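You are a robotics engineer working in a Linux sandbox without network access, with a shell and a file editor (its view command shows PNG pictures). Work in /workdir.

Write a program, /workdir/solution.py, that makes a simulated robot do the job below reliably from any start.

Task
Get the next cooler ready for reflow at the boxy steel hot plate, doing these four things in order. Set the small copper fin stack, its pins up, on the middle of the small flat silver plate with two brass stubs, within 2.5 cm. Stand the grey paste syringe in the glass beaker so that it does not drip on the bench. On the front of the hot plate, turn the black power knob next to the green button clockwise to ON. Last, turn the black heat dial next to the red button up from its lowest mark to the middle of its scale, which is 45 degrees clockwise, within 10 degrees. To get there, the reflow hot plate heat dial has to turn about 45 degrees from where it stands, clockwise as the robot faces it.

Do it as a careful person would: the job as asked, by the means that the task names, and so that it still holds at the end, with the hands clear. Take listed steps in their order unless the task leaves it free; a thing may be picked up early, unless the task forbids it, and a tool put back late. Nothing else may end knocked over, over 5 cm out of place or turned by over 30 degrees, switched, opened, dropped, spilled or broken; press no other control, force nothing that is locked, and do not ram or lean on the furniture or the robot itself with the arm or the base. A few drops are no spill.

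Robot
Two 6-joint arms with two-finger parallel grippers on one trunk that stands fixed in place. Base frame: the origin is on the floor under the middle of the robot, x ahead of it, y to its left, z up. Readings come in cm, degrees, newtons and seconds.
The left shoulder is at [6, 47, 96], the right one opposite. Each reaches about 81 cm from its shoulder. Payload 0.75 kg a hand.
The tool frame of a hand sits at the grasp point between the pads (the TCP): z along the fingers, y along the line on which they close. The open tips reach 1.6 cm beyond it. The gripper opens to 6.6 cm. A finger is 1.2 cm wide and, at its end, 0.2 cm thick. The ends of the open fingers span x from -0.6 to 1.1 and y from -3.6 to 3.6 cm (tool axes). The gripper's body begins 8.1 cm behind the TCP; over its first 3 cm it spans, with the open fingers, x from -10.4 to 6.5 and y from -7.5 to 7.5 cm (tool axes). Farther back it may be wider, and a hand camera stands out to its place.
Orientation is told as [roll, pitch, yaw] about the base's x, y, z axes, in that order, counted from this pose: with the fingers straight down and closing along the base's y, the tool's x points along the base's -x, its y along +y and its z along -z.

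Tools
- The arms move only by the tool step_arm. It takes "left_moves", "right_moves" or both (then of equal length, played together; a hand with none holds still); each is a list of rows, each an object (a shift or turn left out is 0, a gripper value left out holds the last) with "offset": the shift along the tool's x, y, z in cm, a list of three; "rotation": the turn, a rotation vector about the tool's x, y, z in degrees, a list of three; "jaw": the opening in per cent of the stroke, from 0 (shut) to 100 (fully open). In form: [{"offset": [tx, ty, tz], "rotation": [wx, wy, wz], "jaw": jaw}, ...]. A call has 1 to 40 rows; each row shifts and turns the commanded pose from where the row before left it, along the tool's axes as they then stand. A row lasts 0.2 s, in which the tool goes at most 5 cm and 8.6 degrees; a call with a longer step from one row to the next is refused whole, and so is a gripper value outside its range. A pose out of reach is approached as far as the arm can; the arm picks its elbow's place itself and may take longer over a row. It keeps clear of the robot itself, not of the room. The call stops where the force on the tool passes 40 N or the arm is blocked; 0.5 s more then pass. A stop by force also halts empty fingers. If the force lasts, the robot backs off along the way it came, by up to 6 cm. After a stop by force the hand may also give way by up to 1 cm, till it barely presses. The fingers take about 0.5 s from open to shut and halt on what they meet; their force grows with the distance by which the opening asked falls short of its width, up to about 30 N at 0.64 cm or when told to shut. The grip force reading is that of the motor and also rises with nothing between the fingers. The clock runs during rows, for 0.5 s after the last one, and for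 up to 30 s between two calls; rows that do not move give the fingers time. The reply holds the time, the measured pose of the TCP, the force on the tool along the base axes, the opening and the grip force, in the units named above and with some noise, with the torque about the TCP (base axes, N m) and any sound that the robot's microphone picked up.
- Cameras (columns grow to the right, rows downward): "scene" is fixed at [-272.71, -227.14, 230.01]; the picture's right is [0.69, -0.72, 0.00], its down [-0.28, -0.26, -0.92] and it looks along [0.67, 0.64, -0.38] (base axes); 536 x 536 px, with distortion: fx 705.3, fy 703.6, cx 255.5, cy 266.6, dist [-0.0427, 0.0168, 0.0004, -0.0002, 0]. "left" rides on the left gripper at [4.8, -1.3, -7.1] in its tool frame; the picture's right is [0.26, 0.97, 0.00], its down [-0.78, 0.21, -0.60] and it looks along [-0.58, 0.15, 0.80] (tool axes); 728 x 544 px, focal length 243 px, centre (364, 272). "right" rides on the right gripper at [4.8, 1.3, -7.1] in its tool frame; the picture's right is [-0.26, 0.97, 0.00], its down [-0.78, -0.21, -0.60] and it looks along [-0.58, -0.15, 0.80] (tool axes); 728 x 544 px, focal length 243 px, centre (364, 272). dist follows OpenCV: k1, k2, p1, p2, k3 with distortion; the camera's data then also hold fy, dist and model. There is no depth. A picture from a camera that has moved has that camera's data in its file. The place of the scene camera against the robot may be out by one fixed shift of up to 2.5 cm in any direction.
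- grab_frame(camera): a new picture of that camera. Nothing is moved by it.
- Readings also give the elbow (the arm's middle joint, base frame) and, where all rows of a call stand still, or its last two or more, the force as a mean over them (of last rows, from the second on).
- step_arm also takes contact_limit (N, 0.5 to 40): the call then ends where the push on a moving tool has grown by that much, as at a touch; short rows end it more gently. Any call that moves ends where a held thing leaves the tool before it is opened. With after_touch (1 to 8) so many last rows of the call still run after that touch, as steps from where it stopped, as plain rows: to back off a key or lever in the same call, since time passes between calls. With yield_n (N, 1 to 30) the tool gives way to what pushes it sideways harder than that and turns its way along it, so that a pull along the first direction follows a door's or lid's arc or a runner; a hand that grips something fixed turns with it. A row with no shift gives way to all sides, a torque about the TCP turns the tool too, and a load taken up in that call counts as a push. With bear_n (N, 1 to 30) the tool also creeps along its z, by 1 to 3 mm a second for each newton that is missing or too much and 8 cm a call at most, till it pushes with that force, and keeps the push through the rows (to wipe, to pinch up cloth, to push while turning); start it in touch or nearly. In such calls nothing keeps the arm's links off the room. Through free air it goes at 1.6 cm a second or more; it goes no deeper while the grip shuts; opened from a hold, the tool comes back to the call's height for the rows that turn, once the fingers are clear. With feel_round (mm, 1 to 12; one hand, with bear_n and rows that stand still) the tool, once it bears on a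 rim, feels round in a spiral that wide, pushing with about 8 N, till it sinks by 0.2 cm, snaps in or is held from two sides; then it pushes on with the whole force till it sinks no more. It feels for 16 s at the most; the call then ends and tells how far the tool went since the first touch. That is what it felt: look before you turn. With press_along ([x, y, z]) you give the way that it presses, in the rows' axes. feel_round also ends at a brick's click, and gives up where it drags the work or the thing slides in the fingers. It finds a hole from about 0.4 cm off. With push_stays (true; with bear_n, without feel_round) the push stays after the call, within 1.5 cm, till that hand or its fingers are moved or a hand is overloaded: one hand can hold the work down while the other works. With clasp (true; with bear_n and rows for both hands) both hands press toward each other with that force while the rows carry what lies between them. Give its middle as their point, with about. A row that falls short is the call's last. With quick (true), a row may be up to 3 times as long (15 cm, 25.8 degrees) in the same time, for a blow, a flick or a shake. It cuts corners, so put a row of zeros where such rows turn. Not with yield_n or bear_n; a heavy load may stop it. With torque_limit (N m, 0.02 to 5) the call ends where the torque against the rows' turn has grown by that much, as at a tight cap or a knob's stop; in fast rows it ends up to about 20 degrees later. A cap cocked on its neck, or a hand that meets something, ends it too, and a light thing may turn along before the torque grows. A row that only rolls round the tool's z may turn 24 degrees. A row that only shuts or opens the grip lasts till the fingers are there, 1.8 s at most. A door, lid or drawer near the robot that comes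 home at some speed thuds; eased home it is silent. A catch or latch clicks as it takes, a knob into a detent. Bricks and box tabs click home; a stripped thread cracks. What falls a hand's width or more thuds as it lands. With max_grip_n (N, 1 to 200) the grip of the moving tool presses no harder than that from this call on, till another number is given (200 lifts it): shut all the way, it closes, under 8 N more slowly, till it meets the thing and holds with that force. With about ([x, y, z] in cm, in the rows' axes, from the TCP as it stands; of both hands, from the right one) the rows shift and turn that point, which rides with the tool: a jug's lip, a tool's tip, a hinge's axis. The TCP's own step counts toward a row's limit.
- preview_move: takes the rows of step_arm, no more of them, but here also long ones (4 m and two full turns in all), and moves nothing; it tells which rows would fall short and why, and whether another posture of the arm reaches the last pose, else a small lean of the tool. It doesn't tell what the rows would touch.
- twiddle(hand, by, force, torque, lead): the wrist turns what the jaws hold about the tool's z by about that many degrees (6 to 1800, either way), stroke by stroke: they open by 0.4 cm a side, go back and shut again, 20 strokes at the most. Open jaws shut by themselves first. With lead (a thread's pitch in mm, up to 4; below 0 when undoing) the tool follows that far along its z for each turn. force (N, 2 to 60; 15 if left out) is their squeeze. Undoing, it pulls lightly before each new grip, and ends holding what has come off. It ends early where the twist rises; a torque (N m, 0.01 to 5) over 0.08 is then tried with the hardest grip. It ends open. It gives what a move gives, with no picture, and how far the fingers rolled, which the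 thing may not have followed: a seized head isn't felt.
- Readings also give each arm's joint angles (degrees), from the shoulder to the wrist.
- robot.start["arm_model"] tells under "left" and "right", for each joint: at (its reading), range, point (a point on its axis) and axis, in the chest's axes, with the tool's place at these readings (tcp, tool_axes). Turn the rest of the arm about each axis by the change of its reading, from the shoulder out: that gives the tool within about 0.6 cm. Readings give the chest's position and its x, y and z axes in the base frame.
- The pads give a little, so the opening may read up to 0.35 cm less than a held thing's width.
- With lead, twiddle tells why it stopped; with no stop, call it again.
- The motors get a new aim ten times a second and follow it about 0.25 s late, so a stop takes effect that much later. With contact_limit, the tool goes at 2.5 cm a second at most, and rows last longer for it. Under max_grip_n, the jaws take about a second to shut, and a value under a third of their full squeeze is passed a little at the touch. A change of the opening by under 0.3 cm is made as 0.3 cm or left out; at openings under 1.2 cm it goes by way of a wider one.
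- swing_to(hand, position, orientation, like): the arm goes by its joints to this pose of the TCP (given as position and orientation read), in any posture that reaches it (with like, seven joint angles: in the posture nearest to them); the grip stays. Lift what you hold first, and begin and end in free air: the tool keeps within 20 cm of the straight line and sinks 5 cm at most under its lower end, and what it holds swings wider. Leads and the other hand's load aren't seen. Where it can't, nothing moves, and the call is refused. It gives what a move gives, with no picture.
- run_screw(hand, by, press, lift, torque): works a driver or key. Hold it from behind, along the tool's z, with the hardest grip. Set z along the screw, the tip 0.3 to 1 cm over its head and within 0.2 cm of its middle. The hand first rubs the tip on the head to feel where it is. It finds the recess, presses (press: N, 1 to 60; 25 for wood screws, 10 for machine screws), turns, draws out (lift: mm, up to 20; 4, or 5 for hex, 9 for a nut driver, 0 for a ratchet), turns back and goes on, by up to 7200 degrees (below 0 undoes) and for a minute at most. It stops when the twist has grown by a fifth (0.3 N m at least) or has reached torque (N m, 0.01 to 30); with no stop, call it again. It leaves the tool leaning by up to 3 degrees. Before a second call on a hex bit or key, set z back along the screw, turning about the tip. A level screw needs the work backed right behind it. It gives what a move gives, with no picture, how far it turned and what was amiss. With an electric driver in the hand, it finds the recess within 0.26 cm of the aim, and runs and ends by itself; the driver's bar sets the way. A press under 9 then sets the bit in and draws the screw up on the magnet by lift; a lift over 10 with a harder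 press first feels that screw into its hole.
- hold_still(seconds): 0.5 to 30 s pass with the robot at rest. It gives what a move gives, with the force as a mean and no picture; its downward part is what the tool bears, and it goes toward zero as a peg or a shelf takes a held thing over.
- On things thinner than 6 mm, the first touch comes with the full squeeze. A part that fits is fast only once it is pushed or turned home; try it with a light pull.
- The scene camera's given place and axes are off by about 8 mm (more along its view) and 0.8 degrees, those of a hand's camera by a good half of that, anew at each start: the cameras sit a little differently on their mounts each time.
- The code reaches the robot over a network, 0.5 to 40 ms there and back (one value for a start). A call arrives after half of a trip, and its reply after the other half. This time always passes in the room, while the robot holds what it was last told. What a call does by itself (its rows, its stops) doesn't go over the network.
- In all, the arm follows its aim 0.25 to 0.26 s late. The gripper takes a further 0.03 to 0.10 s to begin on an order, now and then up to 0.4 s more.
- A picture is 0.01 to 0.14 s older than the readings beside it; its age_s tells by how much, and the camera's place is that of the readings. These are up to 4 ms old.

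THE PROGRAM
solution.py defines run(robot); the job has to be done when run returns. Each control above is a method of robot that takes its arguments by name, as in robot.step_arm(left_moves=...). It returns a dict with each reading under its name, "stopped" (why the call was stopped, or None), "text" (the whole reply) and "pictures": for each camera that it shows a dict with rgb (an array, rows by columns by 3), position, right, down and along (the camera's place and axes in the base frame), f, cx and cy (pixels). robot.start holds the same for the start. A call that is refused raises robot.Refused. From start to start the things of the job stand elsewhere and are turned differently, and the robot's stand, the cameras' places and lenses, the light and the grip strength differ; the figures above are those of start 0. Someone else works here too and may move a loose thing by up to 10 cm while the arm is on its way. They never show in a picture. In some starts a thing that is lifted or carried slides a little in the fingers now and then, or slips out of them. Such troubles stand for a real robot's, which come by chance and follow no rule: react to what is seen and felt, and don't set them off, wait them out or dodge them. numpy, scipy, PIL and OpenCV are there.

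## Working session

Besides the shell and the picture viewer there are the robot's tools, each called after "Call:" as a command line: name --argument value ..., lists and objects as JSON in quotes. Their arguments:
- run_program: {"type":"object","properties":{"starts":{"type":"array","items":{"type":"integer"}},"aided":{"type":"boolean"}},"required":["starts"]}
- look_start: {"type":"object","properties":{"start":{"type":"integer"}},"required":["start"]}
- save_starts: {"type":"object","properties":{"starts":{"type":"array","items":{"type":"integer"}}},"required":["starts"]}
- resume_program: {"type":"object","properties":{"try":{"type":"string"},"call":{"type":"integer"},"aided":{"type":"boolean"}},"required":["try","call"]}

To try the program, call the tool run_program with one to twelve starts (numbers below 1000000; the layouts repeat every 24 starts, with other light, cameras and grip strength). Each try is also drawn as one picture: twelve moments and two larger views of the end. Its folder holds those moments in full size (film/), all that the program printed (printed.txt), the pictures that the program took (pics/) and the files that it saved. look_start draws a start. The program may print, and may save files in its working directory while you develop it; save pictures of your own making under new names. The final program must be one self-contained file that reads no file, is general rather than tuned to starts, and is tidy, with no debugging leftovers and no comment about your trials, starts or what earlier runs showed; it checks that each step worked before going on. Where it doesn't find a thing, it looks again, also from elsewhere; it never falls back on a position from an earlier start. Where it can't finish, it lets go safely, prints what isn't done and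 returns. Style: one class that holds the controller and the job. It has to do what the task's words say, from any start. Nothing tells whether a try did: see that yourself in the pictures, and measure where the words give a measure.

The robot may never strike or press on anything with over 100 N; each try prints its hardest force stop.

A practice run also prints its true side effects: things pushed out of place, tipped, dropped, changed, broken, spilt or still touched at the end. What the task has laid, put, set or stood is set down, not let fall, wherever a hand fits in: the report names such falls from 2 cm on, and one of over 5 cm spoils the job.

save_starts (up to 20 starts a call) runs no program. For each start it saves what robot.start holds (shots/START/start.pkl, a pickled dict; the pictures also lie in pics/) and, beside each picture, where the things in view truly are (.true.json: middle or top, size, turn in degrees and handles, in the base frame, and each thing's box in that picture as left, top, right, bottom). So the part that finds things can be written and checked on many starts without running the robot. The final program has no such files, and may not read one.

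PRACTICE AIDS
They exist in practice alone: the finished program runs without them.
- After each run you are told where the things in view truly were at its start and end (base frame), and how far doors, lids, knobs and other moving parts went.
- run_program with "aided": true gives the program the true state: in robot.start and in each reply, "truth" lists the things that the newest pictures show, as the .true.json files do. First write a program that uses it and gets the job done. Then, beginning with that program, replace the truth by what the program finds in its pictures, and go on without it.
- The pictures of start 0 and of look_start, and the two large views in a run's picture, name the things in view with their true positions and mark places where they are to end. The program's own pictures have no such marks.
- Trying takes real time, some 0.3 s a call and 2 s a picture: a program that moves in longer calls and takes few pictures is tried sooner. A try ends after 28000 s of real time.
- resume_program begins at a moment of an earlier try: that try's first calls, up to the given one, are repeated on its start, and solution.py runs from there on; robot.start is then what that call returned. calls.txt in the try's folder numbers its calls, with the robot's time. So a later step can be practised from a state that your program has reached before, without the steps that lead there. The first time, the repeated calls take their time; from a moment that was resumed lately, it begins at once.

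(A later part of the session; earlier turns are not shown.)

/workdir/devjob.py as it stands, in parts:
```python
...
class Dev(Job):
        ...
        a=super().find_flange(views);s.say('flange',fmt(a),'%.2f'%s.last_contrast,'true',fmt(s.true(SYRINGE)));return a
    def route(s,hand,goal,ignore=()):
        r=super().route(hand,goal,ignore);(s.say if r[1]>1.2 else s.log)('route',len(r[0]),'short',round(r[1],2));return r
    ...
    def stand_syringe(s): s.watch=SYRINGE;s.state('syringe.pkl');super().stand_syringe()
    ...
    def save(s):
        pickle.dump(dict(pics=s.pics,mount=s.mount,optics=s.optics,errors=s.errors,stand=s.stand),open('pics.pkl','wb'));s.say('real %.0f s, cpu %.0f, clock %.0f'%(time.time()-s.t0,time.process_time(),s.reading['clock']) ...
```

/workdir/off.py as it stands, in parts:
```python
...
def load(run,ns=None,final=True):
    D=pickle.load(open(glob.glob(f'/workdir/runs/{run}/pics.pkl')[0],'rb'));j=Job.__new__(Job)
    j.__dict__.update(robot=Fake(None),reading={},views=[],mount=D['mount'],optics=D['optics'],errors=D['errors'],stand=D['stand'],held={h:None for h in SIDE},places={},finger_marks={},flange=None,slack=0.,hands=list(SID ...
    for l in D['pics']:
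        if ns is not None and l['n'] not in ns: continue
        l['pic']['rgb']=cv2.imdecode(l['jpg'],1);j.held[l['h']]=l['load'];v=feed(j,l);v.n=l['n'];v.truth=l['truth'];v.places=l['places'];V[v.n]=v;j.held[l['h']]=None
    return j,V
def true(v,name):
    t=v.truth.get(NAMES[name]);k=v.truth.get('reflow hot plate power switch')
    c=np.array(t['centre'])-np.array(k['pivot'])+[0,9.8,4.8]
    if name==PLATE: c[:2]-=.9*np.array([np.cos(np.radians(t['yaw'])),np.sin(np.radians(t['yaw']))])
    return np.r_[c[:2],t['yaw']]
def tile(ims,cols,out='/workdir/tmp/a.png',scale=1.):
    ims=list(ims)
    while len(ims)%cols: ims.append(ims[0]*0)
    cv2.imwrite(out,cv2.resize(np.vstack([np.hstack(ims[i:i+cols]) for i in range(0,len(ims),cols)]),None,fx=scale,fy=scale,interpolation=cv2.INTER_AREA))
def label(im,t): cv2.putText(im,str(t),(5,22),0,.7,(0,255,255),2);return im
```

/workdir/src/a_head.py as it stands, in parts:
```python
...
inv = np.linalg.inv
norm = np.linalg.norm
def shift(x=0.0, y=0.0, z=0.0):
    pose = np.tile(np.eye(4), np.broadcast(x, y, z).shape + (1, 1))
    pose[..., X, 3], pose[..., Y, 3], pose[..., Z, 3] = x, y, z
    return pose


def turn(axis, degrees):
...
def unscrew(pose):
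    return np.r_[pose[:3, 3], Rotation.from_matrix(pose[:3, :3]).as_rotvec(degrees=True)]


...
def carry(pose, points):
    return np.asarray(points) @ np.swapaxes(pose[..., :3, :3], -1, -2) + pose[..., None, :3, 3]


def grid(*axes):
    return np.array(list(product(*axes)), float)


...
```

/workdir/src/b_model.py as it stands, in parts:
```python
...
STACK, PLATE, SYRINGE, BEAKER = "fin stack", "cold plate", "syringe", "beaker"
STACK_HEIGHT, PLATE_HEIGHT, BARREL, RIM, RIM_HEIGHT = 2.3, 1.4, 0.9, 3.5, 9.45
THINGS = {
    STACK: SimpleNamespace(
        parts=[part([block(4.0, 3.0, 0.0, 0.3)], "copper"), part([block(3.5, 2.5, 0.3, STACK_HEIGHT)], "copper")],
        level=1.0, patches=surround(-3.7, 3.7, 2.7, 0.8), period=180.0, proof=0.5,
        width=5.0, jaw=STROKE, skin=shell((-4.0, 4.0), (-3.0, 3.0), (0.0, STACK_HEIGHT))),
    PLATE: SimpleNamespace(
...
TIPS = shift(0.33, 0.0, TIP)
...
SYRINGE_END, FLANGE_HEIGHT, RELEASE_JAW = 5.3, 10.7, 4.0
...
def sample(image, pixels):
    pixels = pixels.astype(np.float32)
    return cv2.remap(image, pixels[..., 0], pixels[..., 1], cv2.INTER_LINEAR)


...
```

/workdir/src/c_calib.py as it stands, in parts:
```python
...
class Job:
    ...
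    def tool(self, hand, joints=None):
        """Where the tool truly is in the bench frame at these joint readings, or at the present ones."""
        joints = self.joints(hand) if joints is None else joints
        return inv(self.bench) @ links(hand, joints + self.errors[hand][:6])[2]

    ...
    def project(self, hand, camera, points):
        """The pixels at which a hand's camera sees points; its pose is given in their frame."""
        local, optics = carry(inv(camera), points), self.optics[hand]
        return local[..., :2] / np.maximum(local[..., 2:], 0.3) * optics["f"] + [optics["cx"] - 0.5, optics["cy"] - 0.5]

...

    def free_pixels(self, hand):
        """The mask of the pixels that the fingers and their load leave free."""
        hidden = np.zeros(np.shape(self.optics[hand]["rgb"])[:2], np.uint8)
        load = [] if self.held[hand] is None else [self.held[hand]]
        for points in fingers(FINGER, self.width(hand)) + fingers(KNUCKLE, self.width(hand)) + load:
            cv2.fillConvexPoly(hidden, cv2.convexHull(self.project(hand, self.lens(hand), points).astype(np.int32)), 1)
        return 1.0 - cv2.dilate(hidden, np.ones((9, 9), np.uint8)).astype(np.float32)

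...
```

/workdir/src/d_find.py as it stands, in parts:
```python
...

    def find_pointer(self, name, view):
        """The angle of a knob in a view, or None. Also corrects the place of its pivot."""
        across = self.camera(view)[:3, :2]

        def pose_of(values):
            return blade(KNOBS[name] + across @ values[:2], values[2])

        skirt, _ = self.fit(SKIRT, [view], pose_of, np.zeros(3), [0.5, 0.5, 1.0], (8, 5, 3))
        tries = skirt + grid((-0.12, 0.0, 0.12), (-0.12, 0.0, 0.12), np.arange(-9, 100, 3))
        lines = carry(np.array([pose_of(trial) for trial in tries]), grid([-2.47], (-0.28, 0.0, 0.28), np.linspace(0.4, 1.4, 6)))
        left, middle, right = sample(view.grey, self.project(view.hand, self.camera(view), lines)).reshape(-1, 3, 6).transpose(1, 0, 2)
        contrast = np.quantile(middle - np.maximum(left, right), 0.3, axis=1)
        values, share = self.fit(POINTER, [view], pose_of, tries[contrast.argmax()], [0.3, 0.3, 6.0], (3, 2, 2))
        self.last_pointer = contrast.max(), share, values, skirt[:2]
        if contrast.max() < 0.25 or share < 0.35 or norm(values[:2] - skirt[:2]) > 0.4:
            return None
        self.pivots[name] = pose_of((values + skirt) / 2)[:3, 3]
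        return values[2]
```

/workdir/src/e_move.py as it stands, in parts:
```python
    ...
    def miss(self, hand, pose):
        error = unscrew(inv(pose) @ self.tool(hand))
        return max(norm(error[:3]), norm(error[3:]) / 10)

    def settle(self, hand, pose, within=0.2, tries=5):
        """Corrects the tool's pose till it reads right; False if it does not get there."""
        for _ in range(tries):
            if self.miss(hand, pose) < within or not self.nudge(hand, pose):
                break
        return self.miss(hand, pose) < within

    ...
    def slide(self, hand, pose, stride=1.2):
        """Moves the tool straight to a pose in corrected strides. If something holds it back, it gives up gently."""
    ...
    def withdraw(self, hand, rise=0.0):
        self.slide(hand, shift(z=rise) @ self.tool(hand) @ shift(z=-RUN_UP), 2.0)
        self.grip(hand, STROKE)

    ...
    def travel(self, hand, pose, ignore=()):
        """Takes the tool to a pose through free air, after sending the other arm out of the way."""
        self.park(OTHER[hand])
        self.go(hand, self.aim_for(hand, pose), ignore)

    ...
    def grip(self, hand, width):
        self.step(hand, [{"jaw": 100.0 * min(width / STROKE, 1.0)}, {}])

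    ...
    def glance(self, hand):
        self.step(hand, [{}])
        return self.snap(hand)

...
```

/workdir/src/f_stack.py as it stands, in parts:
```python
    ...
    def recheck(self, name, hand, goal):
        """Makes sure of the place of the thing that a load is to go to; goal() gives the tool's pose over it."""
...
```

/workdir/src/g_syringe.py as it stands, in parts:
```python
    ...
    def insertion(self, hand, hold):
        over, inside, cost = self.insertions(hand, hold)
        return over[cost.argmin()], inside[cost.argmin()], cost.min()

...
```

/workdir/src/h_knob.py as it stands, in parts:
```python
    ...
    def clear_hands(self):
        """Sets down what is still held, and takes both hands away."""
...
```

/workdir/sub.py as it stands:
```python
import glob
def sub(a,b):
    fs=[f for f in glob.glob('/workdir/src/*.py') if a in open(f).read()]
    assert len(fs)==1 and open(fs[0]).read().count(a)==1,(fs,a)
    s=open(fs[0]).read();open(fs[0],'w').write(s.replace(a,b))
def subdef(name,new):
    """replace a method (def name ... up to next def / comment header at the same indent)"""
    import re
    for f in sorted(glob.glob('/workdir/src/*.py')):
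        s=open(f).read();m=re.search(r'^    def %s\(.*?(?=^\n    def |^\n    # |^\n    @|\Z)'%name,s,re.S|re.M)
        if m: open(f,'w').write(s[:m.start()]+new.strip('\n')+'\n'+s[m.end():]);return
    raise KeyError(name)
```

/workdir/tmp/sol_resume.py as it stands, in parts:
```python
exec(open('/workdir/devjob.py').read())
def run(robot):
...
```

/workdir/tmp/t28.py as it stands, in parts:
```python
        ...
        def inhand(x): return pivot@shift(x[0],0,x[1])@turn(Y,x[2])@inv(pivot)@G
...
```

Call:
run_program --starts '[25]' --aided false

```text
start 25: the program ran to its end; ended at 480 s after 259 calls; force stops 0; side effects: none; picture: runs/019_start25/film.png
truly, at the start (base frame, cm): pasted fin stack middle [58.9, -9.0, 86.1], turned -33.0 degrees; dull cold plate middle [49.2, 14.0, 85.7], turned 54.0 degrees; paste syringe middle [45.2, -16.8, 85.9], turned 10.0 degrees; glass beaker middle [45.0, -23.9, 89.7], turned 90.0 degrees; reflow hot plate power switch middle [66.8, 4.8, 89.8], turned to 0.0 degrees (shut 0.0, open 90.0); reflow hot plate heat dial middle [66.8, -15.8, 91.0], turned to 0.0 degrees (shut 0.0, open 90.0)
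truly, at the end (base frame, cm): pasted fin stack middle [49.0, 13.3, 87.5], turned -126.0 degrees; dull cold plate middle [49.2, 14.0, 85.7], turned 54.0 degrees; paste syringe middle [45.8, -24.4, 90.7], turned 135.0 degrees; glass beaker middle [45.0, -23.9, 89.7], turned 90.0 degrees; reflow hot plate power switch middle [66.8, 4.8, 89.8], turned to 90.0 degrees (shut 0.0, open 90.0); reflow hot plate heat dial middle [66.8, -15.8, 91.0], turned to 45.3 degrees (shut 0.0, open 90.0); contact thermometer middle [52.5, -36.3, 86.2], turned 70.0 degrees; new filter cartridge middle [55.0, 52.0, 87.0], turned -87.0 degrees
truly, parts that move: reflow hot plate power switch turns from 0 (shut) to 90 (open) degrees: 0 at the start, 0 to 90 on the way, 90 at the end; reflow hot plate heat dial turns from 0 (shut) to 90 (open) degrees: 0 at the start, 0 to 45.3 on the way, 45.3 at the end; reflow hot plate start button slides from 0 (shut) to 4 (open) mm: -0 at the start, -0 to -0 on the way, -0 at the end; reflow hot plate stop button slides from 0 (shut) to 4 (open) mm: -0 at the start, -0 to -0 on the way, -0 at the end; fume extractor filter door turns from 0 (shut) to 110 (open) degrees: 0 at the start, 0 to 0 on the way, 0 at the end; soldering bench solder drawer slides from 0 (shut) to 384 (open) mm: 0 at the start, 0 to 0 on the way, 0 at the end; fume extractor power switch turns from 0 (shut) to 90 (open) degrees: 0 at the start, 0 to 0 on the way, 0 at the end
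```

```bash
cd /workdir; cat > tmp/t37.py <<'E'
exec(open('/workdir/off.py').read())
D=pickle.load(open('tmp/inhand.pkl','rb'))
print(len(D))
def proj(d,p):
    l=carry(inv(d['lens']),p);o=d['optics'];return l[...,:2]/np.maximum(l[...,2:],.3)*o['f']+[o['cx']-.5,o['cy']-.5]
ims=[]
seen=set()
for i,d in enumerate(D):
    e=unscrew(d['S']@inv(d['G']));tip=(carry(d['S'],[[5.3,0,.9]])-carry(d['G'],[[5.3,0,.9]]))[0]
    print(i,d['run'],d['n'],'pitch %.0f'%e[4],'tip',tip.round(1),'axis',d['G'][:3,0].round(2),'org',carry(d['G'],[[0,0,.9]])[0].round(1))
    if d['run'] in seen: continue
    seen.add(d['run'])
    im=(255*(np.clip(d['colour'][:,:,::-1],0,255)/255)**.8).astype('u1')
    for pose,col in ((d['G'],(0,0,255)),):
        for p in THINGS[SYRINGE].parts:
            for q in np.rint(proj(d,carry(pose,p.points))).astype(int)[::3]: cv2.circle(im,tuple(map(int,q)),1,col,-1)
    ims.append(label(np.ascontiguousarray(im[::-1,::-1][120:,200:580]),i))
tile(ims[-18:],6,scale=.7)
E
python3 tmp/t37.py
```

```text
34
0 014_start15 129 pitch 3 tip [-0.1 -0.1  0.3] axis [ 0.98 -0.   -0.17] org [ 4.2 -0.   1.1]
1 014_start15 132 pitch 3 tip [0.1 0.5 0.2] axis [ 0.98 -0.   -0.17] org [ 4.2 -0.   1.1]
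2 014_start15 135 pitch 14 tip [-0.2  0.4 -0.7] axis [ 0.98 -0.   -0.17] org [ 4.2 -0.   1.1]
3 014_start2 153 pitch 0 tip [-0.7 -0.   1.2] axis [ 0.94 -0.    0.34] org [ 3.  -0.   1.8]
4 014_start2 157 pitch 0 tip [-0.7 -0.   1.4] axis [ 0.94 -0.    0.34] org [ 3.  -0.   1.8]
5 014_start21 154 pitch -0 tip [-0.1  0.   0.3] axis [ 0.98 -0.   -0.17] org [ 4.2 -0.   0.1]
6 014_start21 157 pitch -0 tip [-0.1  0.2  0.3] axis [ 0.98 -0.   -0.17] org [ 4.2 -0.   0.1]
7 014_start21 166 pitch -3 tip [-0.1 -0.1  0.7] axis [ 0.98 -0.   -0.17] org [ 4.2 -0.   0.1]
8 014_start4 121 pitch -0 tip [-0.2 -0.3 -0. ] axis [ 0.94 -0.    0.34] org [ 3.  -0.   1.8]
9 014_start4 125 pitch -1 tip [-0.3 -0.2 -0. ] axis [ 0.94 -0.    0.34] org [ 3.  -0.   1.8]
10 015_start0 163 pitch -3 tip [0.2 0.  0.7] axis [ 0.94 -0.   -0.34] org [ 4.2 -0.  -0.6]
11 015_start1 103 pitch 3 tip [-0.1 -0.2 -0.2] axis [ 0.98 -0.    0.17] org [ 3.5 -0.   2.1]
12 015_start12 101 pitch -0 tip [-0.1  0.1  0. ] axis [-0.98  0.    0.17] org [-2.9  0.   1.3]
13 015_start15 117 pitch 15 tip [-0.4 -0.2 -1. ] axis [ 0.98 -0.   -0.17] org [ 4.2 -0.   1.1]
14 015_start19 214 pitch -3 tip [ 0.1 -0.1  0.7] axis [ 0.98 -0.   -0.17] org [ 4.2 -0.   0.1]
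15 015_start21 134 pitch 38 tip [-2.  -0.2 -2.9] axis [ 0.98 -0.   -0.17] org [ 4.2 -0.   0.1]
16 017_start10 107 pitch -18 tip [-1.  -0.2  3. ] axis [ 0.98 -0.    0.17] org [ 3.5 -0.   1.8]
17 017_start11 98 pitch -1 tip [0.1 0.  0.1] axis [ 0.98 -0.    0.17] org [ 3.5 -0.   1.3]
18 017_start3 97 pitch 1 tip [-0.1 -0.  -0.1] axis [ 0.98 -0.   -0.17] org [ 4.2 -0.   0.1]
19 017_start5 95 pitch 1 tip [-0.1  0.1  0.2] axis [ 0.98 -0.    0.17] org [ 3.5 -0.   1.3]
20 017_start6 102 pitch 1 tip [-0.1  0.1 -0.3] axis [ 0.98 -0.   -0.17] org [ 4.2 -0.   0.5]
21 017_start7 99 pitch 1 tip [ 0.   0.1 -0.3] axis [ 0.98 -0.    0.17] org [ 3.5 -0.   1.8]
22 017_start8 78 pitch 1 tip [ 0.  -0.  -0.1] axis [ 0.98 -0.   -0.17] org [ 4.2 -0.   0.1]
23 017_start9 100 pitch -4 tip [-0.2 -0.1  2. ] axis [ 1. -0. -0.] org [ 3.9 -0.   0.7]
24 018_start13 96 pitch -3 tip [-0.  -0.2  0.5] axis [ 0.98 -0.    0.17] org [ 3.5 -0.   1.3]
25 018_start14 126 pitch 1 tip [ 0.2 -0.  -0.4] axis [ 0.98 -0.    0.17] org [ 3.5 -0.   1.8]
26 018_start16 105 pitch -5 tip [-0.1 -0.2  0.7] axis [ 0.98 -0.    0.17] org [ 3.5 -0.   1.3]
27 018_start17 100 pitch -32 tip [ 1.1  0.2 -3.1] axis [-1.  0.  0.] org [-3.3  0.   1.1]
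28 018_start18 153 pitch 2 tip [-0.  -0.  -0.2] axis [ 1. -0.  0.] org [ 3.9 -0.   1.1]
29 018_start20 99 pitch -0 tip [ 0.2 -0.2 -0.3] axis [-0.98  0.    0.17] org [-2.9  0.   1.3]
30 018_start22 102 pitch 0 tip [ 0.2 -0.   0.1] axis [ 0.98 -0.    0.17] org [ 3.5 -0.   1.3]
31 018_start28 120 pitch 3 tip [ 0.1 -0.1 -0.6] axis [ 1. -0. -0.] org [ 3.9 -0.   1.1]
32 018_start28 123 pitch 3 tip [ 0.1  0.  -0.8] axis [ 1. -0. -0.] org [ 3.9 -0.   1.1]
33 018_start33 103 pitch -0 tip [ 0.  -0.   0.1] axis [ 1. -0. -0.] org [ 3.9 -0.   0.7]
```

View /workdir/tmp/a.png

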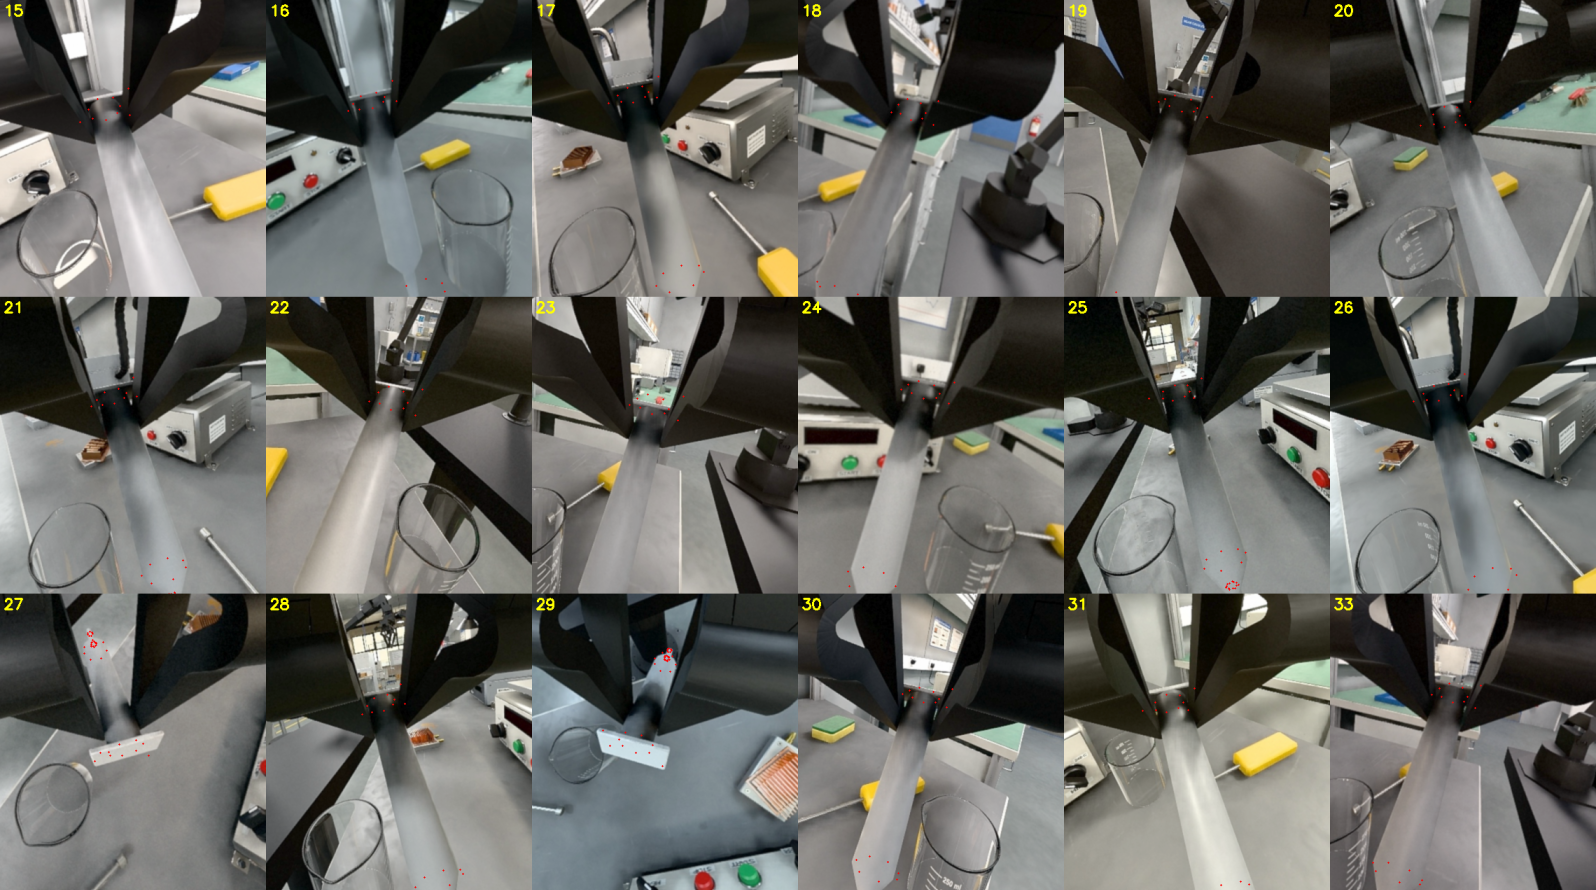

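```bash
cd /workdir; cat > tmp/t38.py <<'E'
exec(open('/workdir/off.py').read())
D=pickle.load(open('tmp/inhand.pkl','rb'))
for i in (2,13,15,27): D[i]['S']=None
def proj(d,p):
    l=carry(inv(d['lens']),p);o=d['optics'];return l[...,:2]/np.maximum(l[...,2:],.3)*o['f']+[o['cx']-.5,o['cy']-.5]
def measure(d,cap=.05,gap=1.5,prior=1.):
    H=d['G']@shift(z=BARREL);grey=d['grey'].astype('f4');free=d['free'].astype('f4')
    dz,pitch,dy=grid(np.arange(-.6,2.1,.1),np.arange(-30,16,1.5),np.arange(-.15,.16,.05)).T
    poses=shift(.33,dy,dz+.8)@turn(Y,pitch)@shift(-.33,0,-.8)@H
    xs=np.linspace(-3.4,2.8,30)
    axis=carry(poses,np.c_[xs,0*xs,0*xs]);eye=d['lens'][:3,3]
    u=poses[:,:3,X];to=eye-poses[:,:3,3];to-=u*(to*u).sum(1,keepdims=True);dist=norm(to,axis=1,keepdims=True);to/=dist
    s=BARREL/dist;tot=0;cnt=0
    for side in (1,-1):
        off=BARREL*(s*to+side*np.sqrt(1-s*s)*np.cross(u,to))
        px=proj(d,axis+off[:,None]);n=(px[:,-1]-px[:,0])[:,::-1]*[1,-1];n=(n/norm(n,axis=1,keepdims=True))[:,None]
        g=(sample(grey,px+gap*n)-sample(grey,px-gap*n))
        ok=sample(free,px)>.99
        g=np.clip(g,-3*cap,3*cap)*ok
        seg=abs(g.reshape(len(g),-1,5).mean(2))
        tot=tot+np.minimum(seg,cap).mean(1)/cap/2
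    score=tot-prior*(.03*(dz/1.)**2+.03*(pitch/15)**2+.02*(dy/.15)**2)
    k=score.argmax();nom=(abs(dz)<.45)&(abs(pitch)<5)
    return poses[k]@shift(z=-BARREL),(dz[k],pitch[k],dy[k]),tot[k],tot[nom].max()
if __name__=='__main__':
  for i,d in enumerate(D):
    t=time.time();S,x,s,s0=measure(d);T=d['S'] if d['S'] is not None else d['G']
    tip=lambda P:carry(P,[[5.3,0,.9]])[0]
    e=tip(S)-tip(T);e-=T[:3,0]*(e@T[:3,0])
    print(i,d['run'],np.round(x,2),'score %.2f nominal %.2f'%(s,s0),'before %.1f after %.1f'%(norm(np.cross(tip(d['G'])-tip(T),T[:3,0])),norm(e)),'?' if d['S'] is None else '')
E
python3 tmp/t38.py
```

```text
0 014_start15 [0.4  1.5  0.05] score 1.00 nominal 1.00 before 0.2 after 0.1 
1 014_start15 [ 0.6  -3.    0.05] score 1.00 nominal 0.95 before 0.5 after 1.0 
2 014_start15 [0.3  0.   0.05] score 0.86 nominal 0.86 before 0.0 after 0.3 ?
3 014_start2 [ 0.9  -7.5  -0.05] score 0.83 nominal 0.72 before 1.4 after 0.6 
4 014_start2 [ 1.7  -6.   -0.05] score 0.87 nominal 0.65 before 1.5 after 1.0 
5 014_start21 [ 0.7   3.   -0.05] score 0.98 nominal 0.93 before 0.3 after 0.1 
6 014_start21 [ 0.6   9.   -0.05] score 0.95 nominal 0.92 before 0.3 after 1.1 
7 014_start21 [ 0.6   0.   -0.05] score 0.92 nominal 0.90 before 0.7 after 0.1 
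8 014_start4 [-0.  -4.5  0. ] score 0.83 nominal 0.83 before 0.3 after 0.6 
9 014_start4 [ 0.5 -4.5  0.1] score 0.83 nominal 0.80 before 0.2 after 1.1 
10 015_start0 [ 0.6  -1.5  -0.15] score 0.80 nominal 0.74 before 0.8 after 0.2 
11 015_start1 [ 0.7   6.   -0.05] score 0.92 nominal 0.89 before 0.3 after 0.2 
12 015_start12 [-0.  0.  0.] score 0.42 nominal 0.42 before 0.1 after 0.1 
13 015_start15 [0.6  3.   0.05] score 0.98 nominal 0.97 before 0.0 after 0.1 ?
14 015_start19 [ 0.3  -1.5   0.05] score 0.92 nominal 0.92 before 0.7 after 0.2 
15 015_start21 [ 0.6  3.  -0.1] score 0.97 nominal 0.93 before 0.0 after 0.1 ?
16 017_start10 [  1.2  -12.    -0.05] score 0.95 nominal 0.51 before 3.1 after 0.3 
17 017_start11 [ 1.   -3.   -0.05] score 0.91 nominal 0.83 before 0.1 after 1.3 
18 017_start3 [0.6  7.5  0.05] score 0.97 nominal 0.93 before 0.1 after 0.5 
19 017_start5 [ 0.1 -1.5  0. ] score 0.83 nominal 0.83 before 0.2 after 0.1 
20 017_start6 [ 0.3   3.   -0.05] score 0.97 nominal 0.97 before 0.3 after 0.2 
21 017_start7 [ 0.4   6.   -0.05] score 0.82 nominal 0.78 before 0.3 after 0.3 
22 017_start8 [ 0.4 -9.   0.1] score 0.92 nominal 0.85 before 0.1 after 2.0 
23 017_start9 [ 1.1 -4.5  0. ] score 0.89 nominal 0.67 before 2.0 after 0.2 
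24 018_start13 [0.9  4.5  0.05] score 0.88 nominal 0.83 before 0.5 after 0.4 
25 018_start14 [0.9 9.  0. ] score 0.94 nominal 0.84 before 0.4 after 0.0 
26 018_start16 [ 0.9 -6.  -0.1] score 0.89 nominal 0.72 before 0.8 after 1.1 
27 018_start17 [-0.3   0.    0.15] score 0.17 nominal 0.17 before 0.0 after 0.3 ?
28 018_start18 [ 0.7   1.5  -0.05] score 0.95 nominal 0.91 before 0.2 after 0.7 
29 018_start20 [0.2  1.5  0.05] score 0.25 nominal 0.25 before 0.3 after 0.7 
30 018_start22 [1.   7.5  0.15] score 0.82 nominal 0.74 before 0.1 after 0.3 
31 018_start28 [ 0.8 13.5  0. ] score 0.89 nominal 0.83 before 0.6 after 0.7 
32 018_start28 [-0.4   0.   -0.05] score 0.83 nominal 0.83 before 0.8 after 0.4 
33 018_start33 [0.5 7.5 0. ] score 0.82 nominal 0.81 before 0.1 after 0.7 
```

```bash
cd /workdir; python3 - <<'E'
import json
for t in json.load(open('shots/0/pics/000_scene.true.json'))['things']+json.load(open('shots/0/pics/000_right.true.json'))['things']:
    if 'syringe' in t['name'] or 'beaker' in t['name']: print(t)
E
cat > tmp/t39.py <<'E'
exec(open('/workdir/off.py').read())
D=pickle.load(open('tmp/inhand.pkl','rb'))
for i in (2,13,15,27): D[i]['S']=None
def proj(d,p):
    l=carry(inv(d['lens']),p);o=d['optics'];return l[...,:2]/np.maximum(l[...,2:],.3)*o['f']+[o['cx']-.5,o['cy']-.5]
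# rectified strips: columns = radius of the tangent line (signed), rows = along the axis, at the true pose
ims=[]
for i,d in enumerate(D):
    if d['G'][0,0]<0: continue
    T=(d['S'] if d['S'] is not None else d['G'])@shift(z=BARREL);eye=d['lens'][:3,3]
    u=T[:3,0];to=eye-T[:3,3];to-=u*(to@u);dist=norm(to);to/=dist
    r=np.arange(-1.5,1.5,.015);s=r/dist
    off=r[:,None]*(s[:,None]*to+np.sqrt(1-s*s)[:,None]*np.cross(u,to))
    xs=np.arange(-4,6.5,.03);p=T[:3,3]+xs[:,None,None]*u+off[None]
    g=sample(d['grey'].astype('f4'),proj(d,p));g=np.clip((g-np.median(g))*300+128,0,255).astype('u1');g=cv2.cvtColor(g,cv2.COLOR_GRAY2BGR)
    for rr in (-.9,.9): g[::12,int(round((rr+1.5)/.015))]=(0,0,255)
    for xx in (3,3.8,5.3): g[int((xx+4)/.03),::6]=(0,255,0)
    ims.append(label(g,i))
tile(ims,11,scale=.75)
E
python3 tmp/t39.py
```

```text
{'name': 'paste syringe', 'centre': [50.8, -8.1, 85.9], 'size': [10.6, 1.8, 1.8], 'yaw': -162.0, 'tilt': 0, 'foot_top_z': [85.0, 86.8], 'box': [380, 241, 388, 249]}
{'name': 'glass beaker', 'centre': [45.6, -28.1, 89.7], 'size': [7.5, 7.1, 9.5], 'yaw': 90.0, 'tilt': 0, 'foot_top_z': [85.0, 94.5], 'box': [402, 240, 415, 261]}
{'name': 'paste syringe', 'centre': [50.8, -8.1, 85.9], 'size': [10.6, 1.8, 1.8], 'yaw': -162.0, 'tilt': 0, 'foot_top_z': [85.0, 86.8]}
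{'name': 'glass beaker', 'centre': [45.6, -28.1, 89.7], 'size': [7.5, 7.1, 9.5], 'yaw': 90.0, 'tilt': 0, 'foot_top_z': [85.0, 94.5], 'box': [324, 239, 375, 311]}
```

View /workdir/tmp/a.png

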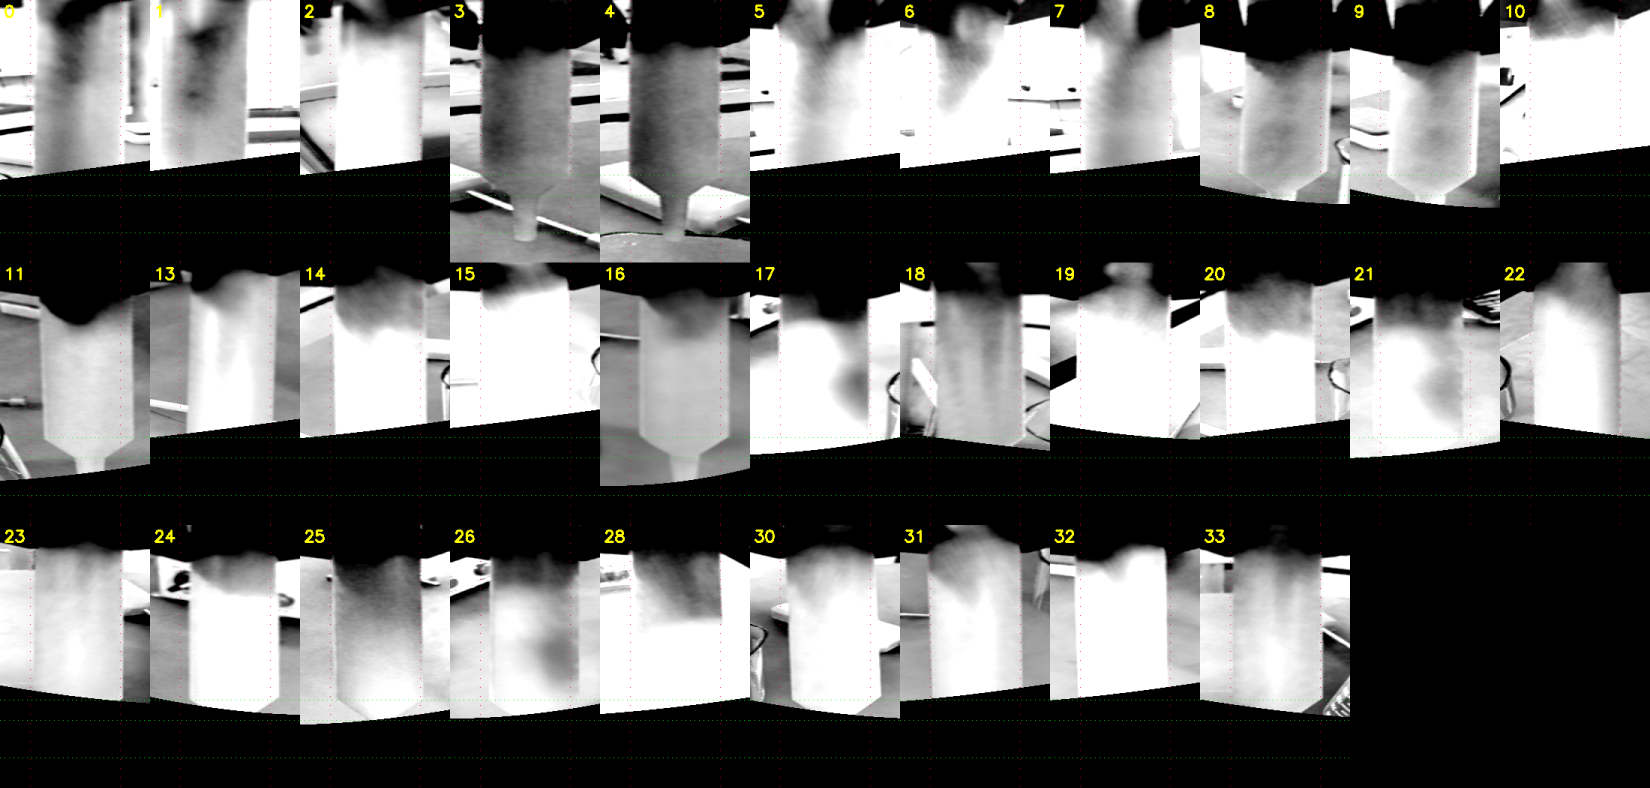

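```bash
cd /workdir; cat > tmp/t38.py <<'E'
exec(open('/workdir/off.py').read())
D=pickle.load(open('tmp/inhand.pkl','rb'))
for i in (2,13,15,27): D[i]['S']=None
def proj(d,p):
    l=carry(inv(d['lens']),p);o=d['optics'];return l[...,:2]/np.maximum(l[...,2:],.3)*o['f']+[o['cx']-.5,o['cy']-.5]
dz,pitch,dy,yaw=grid(np.arange(-.6,2.1,.2),np.arange(-30,16,3),np.arange(-.15,.16,.03),np.arange(-2,2.1,.5)).T
MV=shift(.33,dy,dz+.8)@turn(Y,pitch)@turn(Z,yaw)@shift(-.33,0,-.8)
def measure(d,R=.87,cap=.05,gap=1.,prior=1.):
    H=d['G']@shift(z=BARREL);grey=d['grey'].astype('f4');free=d['free'].astype('f4')
    poses=MV@H
    xs=np.linspace(-3.0,2.8,20)
    axis=carry(poses,np.c_[xs,0*xs,0*xs]);eye=d['lens'][:3,3]
    u=poses[:,:3,X];to=eye-poses[:,:3,3];to-=u*(to*u).sum(1,keepdims=True);dist=norm(to,axis=1,keepdims=True);to/=dist
    s=R/dist;tot=0;cnt=0
    for side in (1,-1):
        off=R*(s*to+side*np.sqrt(1-s*s)*np.cross(u,to))
        px=proj(d,axis+off[:,None]);n=(px[:,-1]-px[:,0])[:,::-1]*[1,-1];n=(n/norm(n,axis=1,keepdims=True))[:,None]
        g=(sample(grey,px+gap*n)-sample(grey,px-gap*n))
        ok=sample(free,px)>.99
        seg=abs((g*ok).reshape(len(g),-1,4).mean(2))
        tot=tot+np.log1p(seg/cap).mean(1)/2
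    score=tot-prior*(.03*(dz/1.)**2+.03*(pitch/15)**2+.02*(dy/.15)**2+.02*(yaw/2)**2)
    k=score.argmax();nom=(abs(dz)<.45)&(abs(pitch)<5)
    return poses[k]@shift(z=-BARREL),(dz[k],pitch[k],dy[k],yaw[k]),tot[k],tot[nom].max()
tip=lambda P:carry(P,[[5.3,0,.9]])[0]
def test(v=False,**k):
  E=[]
  for i,d in enumerate(D):
    S,x,s,s0=measure(d,**k);T=d['S'] if d['S'] is not None else d['G']
    e=tip(S)-tip(T);e-=T[:3,0]*(e@T[:3,0]);E.append(e[2])
    if v: print(i,d['run'],np.round(x,2),'score %.2f nominal %.2f'%(s,s0),'before %.1f after %.1f'%(norm(np.cross(tip(d['G'])-tip(T),T[:3,0])),norm(e)),'?' if d['S'] is None else '')
  E=np.array(E);print(k,'mean %.2f rms %.2f max %.2f'%(E.mean(),np.sqrt((E**2).mean()),abs(E).max()))
if __name__=='__main__':
  for R in (.84,.87):
    for cap in (.02,.05):
      for prior in (1,2.5): test(R=R,cap=cap,prior=prior)
  test(True,R=.86,cap=.03,prior=2)
E
time python3 tmp/t38.py
```

```text
{'R': 0.84, 'cap': 0.02, 'prior': 1} mean -0.40 rms 0.87 max 2.43
{'R': 0.84, 'cap': 0.02, 'prior': 2.5} mean -0.40 rms 0.70 max 1.37
{'R': 0.84, 'cap': 0.05, 'prior': 1} mean -0.47 rms 0.78 max 1.61
{'R': 0.84, 'cap': 0.05, 'prior': 2.5} mean -0.49 rms 0.77 max 1.41
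{'R': 0.87, 'cap': 0.02, 'prior': 1} mean -0.22 rms 0.76 max 2.62
{'R': 0.87, 'cap': 0.02, 'prior': 2.5} mean -0.22 rms 0.53 max 1.50
{'R': 0.87, 'cap': 0.05, 'prior': 1} mean -0.22 rms 0.72 max 2.62
{'R': 0.87, 'cap': 0.05, 'prior': 2.5} mean -0.23 rms 0.54 max 1.50
0 014_start15 [0.2  6.   0.15 0.5 ] score 1.73 nominal 1.69 before 0.2 after 1.0 
1 014_start15 [ 0.4   0.    0.09 -1.  ] score 2.05 nominal 2.05 before 0.5 after 0.6 
2 014_start15 [0.2  3.   0.09 0.  ] score 1.37 nominal 1.39 before 0.0 after 0.3 ?
3 014_start2 [1.4  9.   0.06 0.5 ] score 1.67 nominal 1.35 before 1.4 after 1.3 
4 014_start2 [1.   3.   0.06 0.5 ] score 1.67 nominal 1.33 before 1.5 after 1.0 
5 014_start21 [ 0.2   3.   -0.06  0.5 ] score 1.43 nominal 1.43 before 0.3 after 0.5 
6 014_start21 [ 0.    0.   -0.03  0.  ] score 1.64 nominal 1.64 before 0.3 after 0.4 
7 014_start21 [ 0.2   0.   -0.03  0.  ] score 1.32 nominal 1.33 before 0.7 after 0.5 
8 014_start4 [-0.2  -3.    0.03 -1.  ] score 1.30 nominal 1.31 before 0.3 after 0.2 
9 014_start4 [ 0.   3.   0.  -1.5] score 1.44 nominal 1.44 before 0.2 after 0.5 
10 015_start0 [0.2 0.  0.  0.5] score 1.53 nominal 1.53 before 0.8 after 0.6 
11 015_start1 [-0.2   3.    0.03  0.5 ] score 1.85 nominal 1.85 before 0.3 after 0.6 
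12 015_start12 [-0.4   0.    0.09 -0.5 ] score 0.92 nominal 0.92 before 0.1 after 0.4 
13 015_start15 [0.2  3.   0.12 0.  ] score 1.59 nominal 1.60 before 0.0 after 0.3 ?
14 015_start19 [0.2  3.   0.09 0.5 ] score 1.52 nominal 1.52 before 0.7 after 1.1 
15 015_start21 [ 0.   3.   0.  -0.5] score 1.65 nominal 1.65 before 0.0 after 0.5 ?
16 017_start10 [  0.4 -15.    0.    0. ] score 1.56 nominal 1.08 before 3.1 after 0.6 
17 017_start11 [0.  3.  0.  0.5] score 1.75 nominal 1.75 before 0.1 after 0.5 
18 017_start3 [0.2 6.  0.  0. ] score 1.64 nominal 1.64 before 0.1 after 0.7 
19 017_start5 [-0.4   0.   -0.06 -0.5 ] score 1.81 nominal 1.81 before 0.2 after 0.7 
20 017_start6 [-0.2   3.   -0.03  1.  ] score 1.62 nominal 1.62 before 0.3 after 0.3 
21 017_start7 [ 0.    6.   -0.06  1.  ] score 1.17 nominal 1.12 before 0.3 after 0.6 
22 017_start8 [ 0.    0.    0.06 -0.5 ] score 1.33 nominal 1.33 before 0.1 after 0.1 
23 017_start9 [ 0.8  -6.   -0.09  0.5 ] score 1.55 nominal 1.07 before 2.0 after 0.2 
24 018_start13 [ 0.    0.   -0.03  0.  ] score 1.90 nominal 1.90 before 0.5 after 0.5 
25 018_start14 [-0.4   0.    0.03  0.5 ] score 1.66 nominal 1.66 before 0.4 after 0.1 
26 018_start16 [-0.2  -6.   -0.03  0.5 ] score 1.37 nominal 1.30 before 0.8 after 0.2 
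27 018_start17 [ 0.    6.   -0.03  1.  ] score 0.31 nominal 0.29 before 0.0 after 0.9 ?
28 018_start18 [-0.2   0.    0.03  1.  ] score 1.98 nominal 2.00 before 0.2 after 0.2 
29 018_start20 [-0.2   9.   -0.03  0.  ] score 0.54 nominal 0.51 before 0.3 after 1.4 
30 018_start22 [0.   3.   0.03 1.  ] score 1.83 nominal 1.83 before 0.1 after 0.6 
31 018_start28 [-0.6   3.   -0.03  0.5 ] score 1.66 nominal 1.37 before 0.6 after 0.5 
32 018_start28 [-0.6   3.   -0.03  0.5 ] score 2.02 nominal 1.63 before 0.8 after 0.3 
33 018_start33 [-0.2   3.   -0.03 -0.5 ] score 1.46 nominal 1.46 before 0.1 after 0.7 
{'R': 0.86, 'cap': 0.03, 'prior': 2} mean -0.34 rms 0.60 max 1.37
real	1m10.191s
user	1m3.891s
sys	0m11.741s
```

```bash
cd /workdir; cat > tmp/e1.py <<'E'
from sub import *
sub('''    def free_pixels(self, hand):
        """The mask of the pixels that the fingers and their load leave free."""
        hidden = np.zeros(np.shape(self.optics[hand]["rgb"])[:2], np.uint8)
        load = [] if self.held[hand] is None else [self.held[hand]]
''','''    def free_pixels(self, hand, with_load=True):
        """The mask of the pixels that the fingers and their load leave free."""
        hidden = np.zeros(np.shape(self.optics[hand]["rgb"])[:2], np.uint8)
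        load = [self.held[hand]] if with_load and self.held[hand] is not None else []
''')
sub('''    def find_pointer(self, name, view):''','''    def find_hold(self, view, hold):
        """The tool's pose on the held syringe by the two edges of its barrel, or None if it has not slid from this hold."""
        slides = grid(np.arange(-0.6, 2.1, 0.2), np.arange(-30, 16, 3), np.arange(-0.15, 0.16, 0.03), np.arange(-2, 2.1, 0.5))
        depth, pitch, aside, yaw = slides.T
        pads, lens, free = TIPS @ shift(z=-0.8), self.lens(view.hand), self.free_pixels(view.hand, with_load=False)
        poses = pads @ shift(0.0, aside, depth) @ turn(Y, pitch) @ turn(Z, yaw) @ inv(hold @ pads)
        axes = carry(poses, grid(np.linspace(-3.0, 2.8, 20), [0.0], [0.0]))
        across = np.cross(poses[:, :3, X], lens[:3, 3] - poses[:, :3, 3])[:, None]
        scores = -0.1 * ((slides / [1.0, 15.0, 0.18, 2.4]) ** 2).sum(axis=1)
        for side in (across, -across):
            inner, outer = (self.project(view.hand, lens, axes + size * side / norm(side, axis=2, keepdims=True))
                            for size in (BARREL - 0.03, BARREL + 0.03))
            contrast = (sample(view.grey, inner) - sample(view.grey, outer)) * (sample(free, outer) > 0.99)
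            scores += np.log1p(abs(contrast.reshape(len(poses), -1, 4).mean(axis=2)) / 0.03).mean(axis=1)
        unmoved = scores[(abs(depth) < 0.5) & (abs(pitch) < 5)].max()
        self.last_slide = slides[scores.argmax()], scores.max(), unmoved
        return inv(poses[scores.argmax()]) if scores.max() > unmoved + 0.3 else None

    def find_pointer(self, name, view):''')
subdef('insert','''
    def hover(self, hand, hold):
        """Brings the syringe over the beaker, allowing for slides in the fingers; gives the pose to lower it to, or None."""
        for _ in range(3):
            over, inside, cost = self.insertion(hand, hold)
            if not np.isfinite(cost):
                break
            self.travel(hand, over)
            self.settle(hand, over, 0.3)
            if (hold := self.find_hold(self.glance(hand), hold)) is None:
                return inside
            self.held[hand] = carry(inv(hold) @ shift(z=-BARREL), THINGS[SYRINGE].skin)
        return None

    def insert(self, hand, hold):
        """Lowers the held syringe into the beaker and lets go; False, still holding it, if it does not go in."""
        if not self.recheck(BEAKER, hand, lambda: self.insertion(hand, hold)[0]) or (inside := self.hover(hand, hold)) is None:
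            return False
        over = self.tool(hand)
        if not self.slide(hand, inside) and self.miss(hand, inside) > 2.5:
            self.slide(hand, over)
            return False
        self.held[hand] = None
        self.grip(hand, RELEASE_JAW)
        self.withdraw(hand, 2.0)
        return True
''')
E
python3 tmp/e1.py 2>&1 || PYTHONPATH=. python3 tmp/e1.py
cat > tmp/t40.py <<'E'
exec(open('/workdir/off.py').read())
D=pickle.load(open('tmp/inhand.pkl','rb'))
for i in (2,13,15,27): D[i]['S']=None
tip=lambda P:carry(P,[[5.3,0,.9]])[0]
E=[]
for i,d in enumerate(D):
    j=Job.__new__(Job);j.optics={'h':d['optics']};j.lens=lambda h:d['lens'];j.free_pixels=lambda h,with_load:d['free'].astype('f4')
    v=SimpleNamespace(hand='h',grey=d['grey'].astype('f4'));t=time.time()
    h=j.find_hold(v,inv(d['G']@shift(z=BARREL)));T=d['S'] if d['S'] is not None else d['G'];a=j.last_slide
    S=d['G'] if h is None else inv(h)@shift(z=-BARREL)
    h2=None if h is None else j.find_hold(v,h)
    err=lambda P:norm(np.cross(tip(P)-tip(T),T[:3,0]))
    print(i,a[0],'%.2f %.2f'%a[1:],'SLID' if h is not None else '    ','before %.1f after %.1f'%(err(d['G']),err(S)),'again' if h2 is not None else '','%.1fs'%(time.time()-t))
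E
python3 tmp/t40.py
```

```text
0 [0.4  6.   0.12 1.  ] 3.74 3.52      before 0.2 after 0.2  0.9s
1 [ 0.6   0.    0.06 -1.  ] 4.03 3.98      before 0.5 after 0.5  0.3s
2 [ 0.6   3.    0.06 -0.5 ] 2.85 2.83      before 0.0 after 0.0  0.3s
3 [ 1.2  -3.    0.03 -0.5 ] 2.70 1.83 SLID before 1.4 after 0.2  0.8s
4 [ 1.2  -3.    0.03 -0.5 ] 2.94 1.96 SLID before 1.5 after 0.1  0.7s
5 [ 0.4   3.   -0.06  0.  ] 2.99 2.99      before 0.3 after 0.3  0.4s
6 [ 0.8  12.   -0.12  1.  ] 3.68 3.56      before 0.3 after 0.3  0.4s
7 [ 0.6   3.   -0.09  0.5 ] 2.77 2.73      before 0.7 after 0.7  0.4s
8 [-0.2 -3.   0.  -1. ] 2.66 2.66      before 0.3 after 0.3  0.4s
9 [ 0.6   6.    0.03 -1.  ] 2.70 2.69      before 0.2 after 0.2  0.4s
10 [ 0.4   0.   -0.09  1.  ] 3.55 3.55      before 0.8 after 0.8  0.3s
11 [0.   0.   0.03 0.  ] 3.44 3.44      before 0.3 after 0.3  0.5s
12 [-0.2  -3.    0.09 -1.  ] 1.43 1.43      before 0.1 after 0.1  0.3s
13 [ 0.4   0.    0.09 -0.5 ] 3.25 3.25      before 0.0 after 0.0  0.3s
14 [ 0.   -3.    0.09  0.  ] 3.21 3.21      before 0.7 after 0.7  0.3s
15 [ 0.4   3.   -0.03 -0.5 ] 3.65 3.65      before 0.0 after 0.0  0.5s
16 [  0.6  -18.    -0.03   0.  ] 2.94 1.72 SLID before 3.1 after 0.2  0.6s
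17 [ 0.    0.   -0.03  0.5 ] 3.52 3.52      before 0.1 after 0.1  0.3s
18 [0.4 6.  0.  0.5] 3.08 3.03      before 0.1 after 0.1  0.3s
19 [ 0.    0.    0.03 -1.  ] 3.83 3.83      before 0.2 after 0.2  0.2s
20 [-0.4  -3.    0.09 -1.  ] 3.56 3.56      before 0.3 after 0.3  0.2s
21 [ 0.2   6.   -0.09  1.  ] 2.48 2.48      before 0.3 after 0.3  0.2s
22 [ 0.4   3.    0.12 -1.  ] 2.83 2.83      before 0.1 after 0.1  0.2s
23 [ 1.4 -3.   0.   0. ] 2.95 1.94 SLID before 2.0 after 0.1  0.4s
24 [ 0. -3.  0.  0.] 3.93 3.93      before 0.5 after 0.5  0.2s
25 [ 0.2   3.   -0.06  1.  ] 3.41 3.41      before 0.4 after 0.4  0.2s
26 [-0.2  -9.   -0.03  0.  ] 2.62 2.43      before 0.8 after 0.8  0.2s
27 [ 0.2   6.   -0.06  0.5 ] 0.40 0.37      before 0.0 after 0.0  0.3s
28 [ 0.4   3.   -0.06  1.5 ] 3.97 3.97      before 0.2 after 0.2  0.2s
29 [ 0.2  -3.   -0.03 -2.  ] 0.79 0.79      before 0.3 after 0.3  0.2s
30 [0.   0.   0.06 1.  ] 3.42 3.42      before 0.1 after 0.1  0.2s
31 [-0.4   3.   -0.06  0.5 ] 3.57 3.57      before 0.6 after 0.6  0.2s
32 [-0.6   0.   -0.03  0.  ] 4.29 4.13      before 0.8 after 0.8  0.2s
33 [0.2 3.  0.  0. ] 2.87 2.87      before 0.1 after 0.1  0.4s
```

```bash
cd /workdir; PYTHONPATH=. python3 - <<'E'
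from sub import *
sub('unmoved + 0.3 else','unmoved + 0.35 else')
s=open('devjob.py').read()
s=s.replace("    def route(s,hand","    def find_hold(s,view,hold):\n        h=super().find_hold(view,hold);(s.log if h is None else s.say)('hold',*map(fmt,s.last_slide));return h\n    def route(s,hand")
open('devjob.py','w').write(s)
E
cat > solution.py <<'E'
exec(open('/workdir/devjob.py').read())
def run(robot):
    j=Dev(robot,'/workdir/runs/017_start10/syringe.pkl')
    try:
        j.stand_syringe();j.clear_hands()
    finally: j.save()
E
```

```text
(no output)
```

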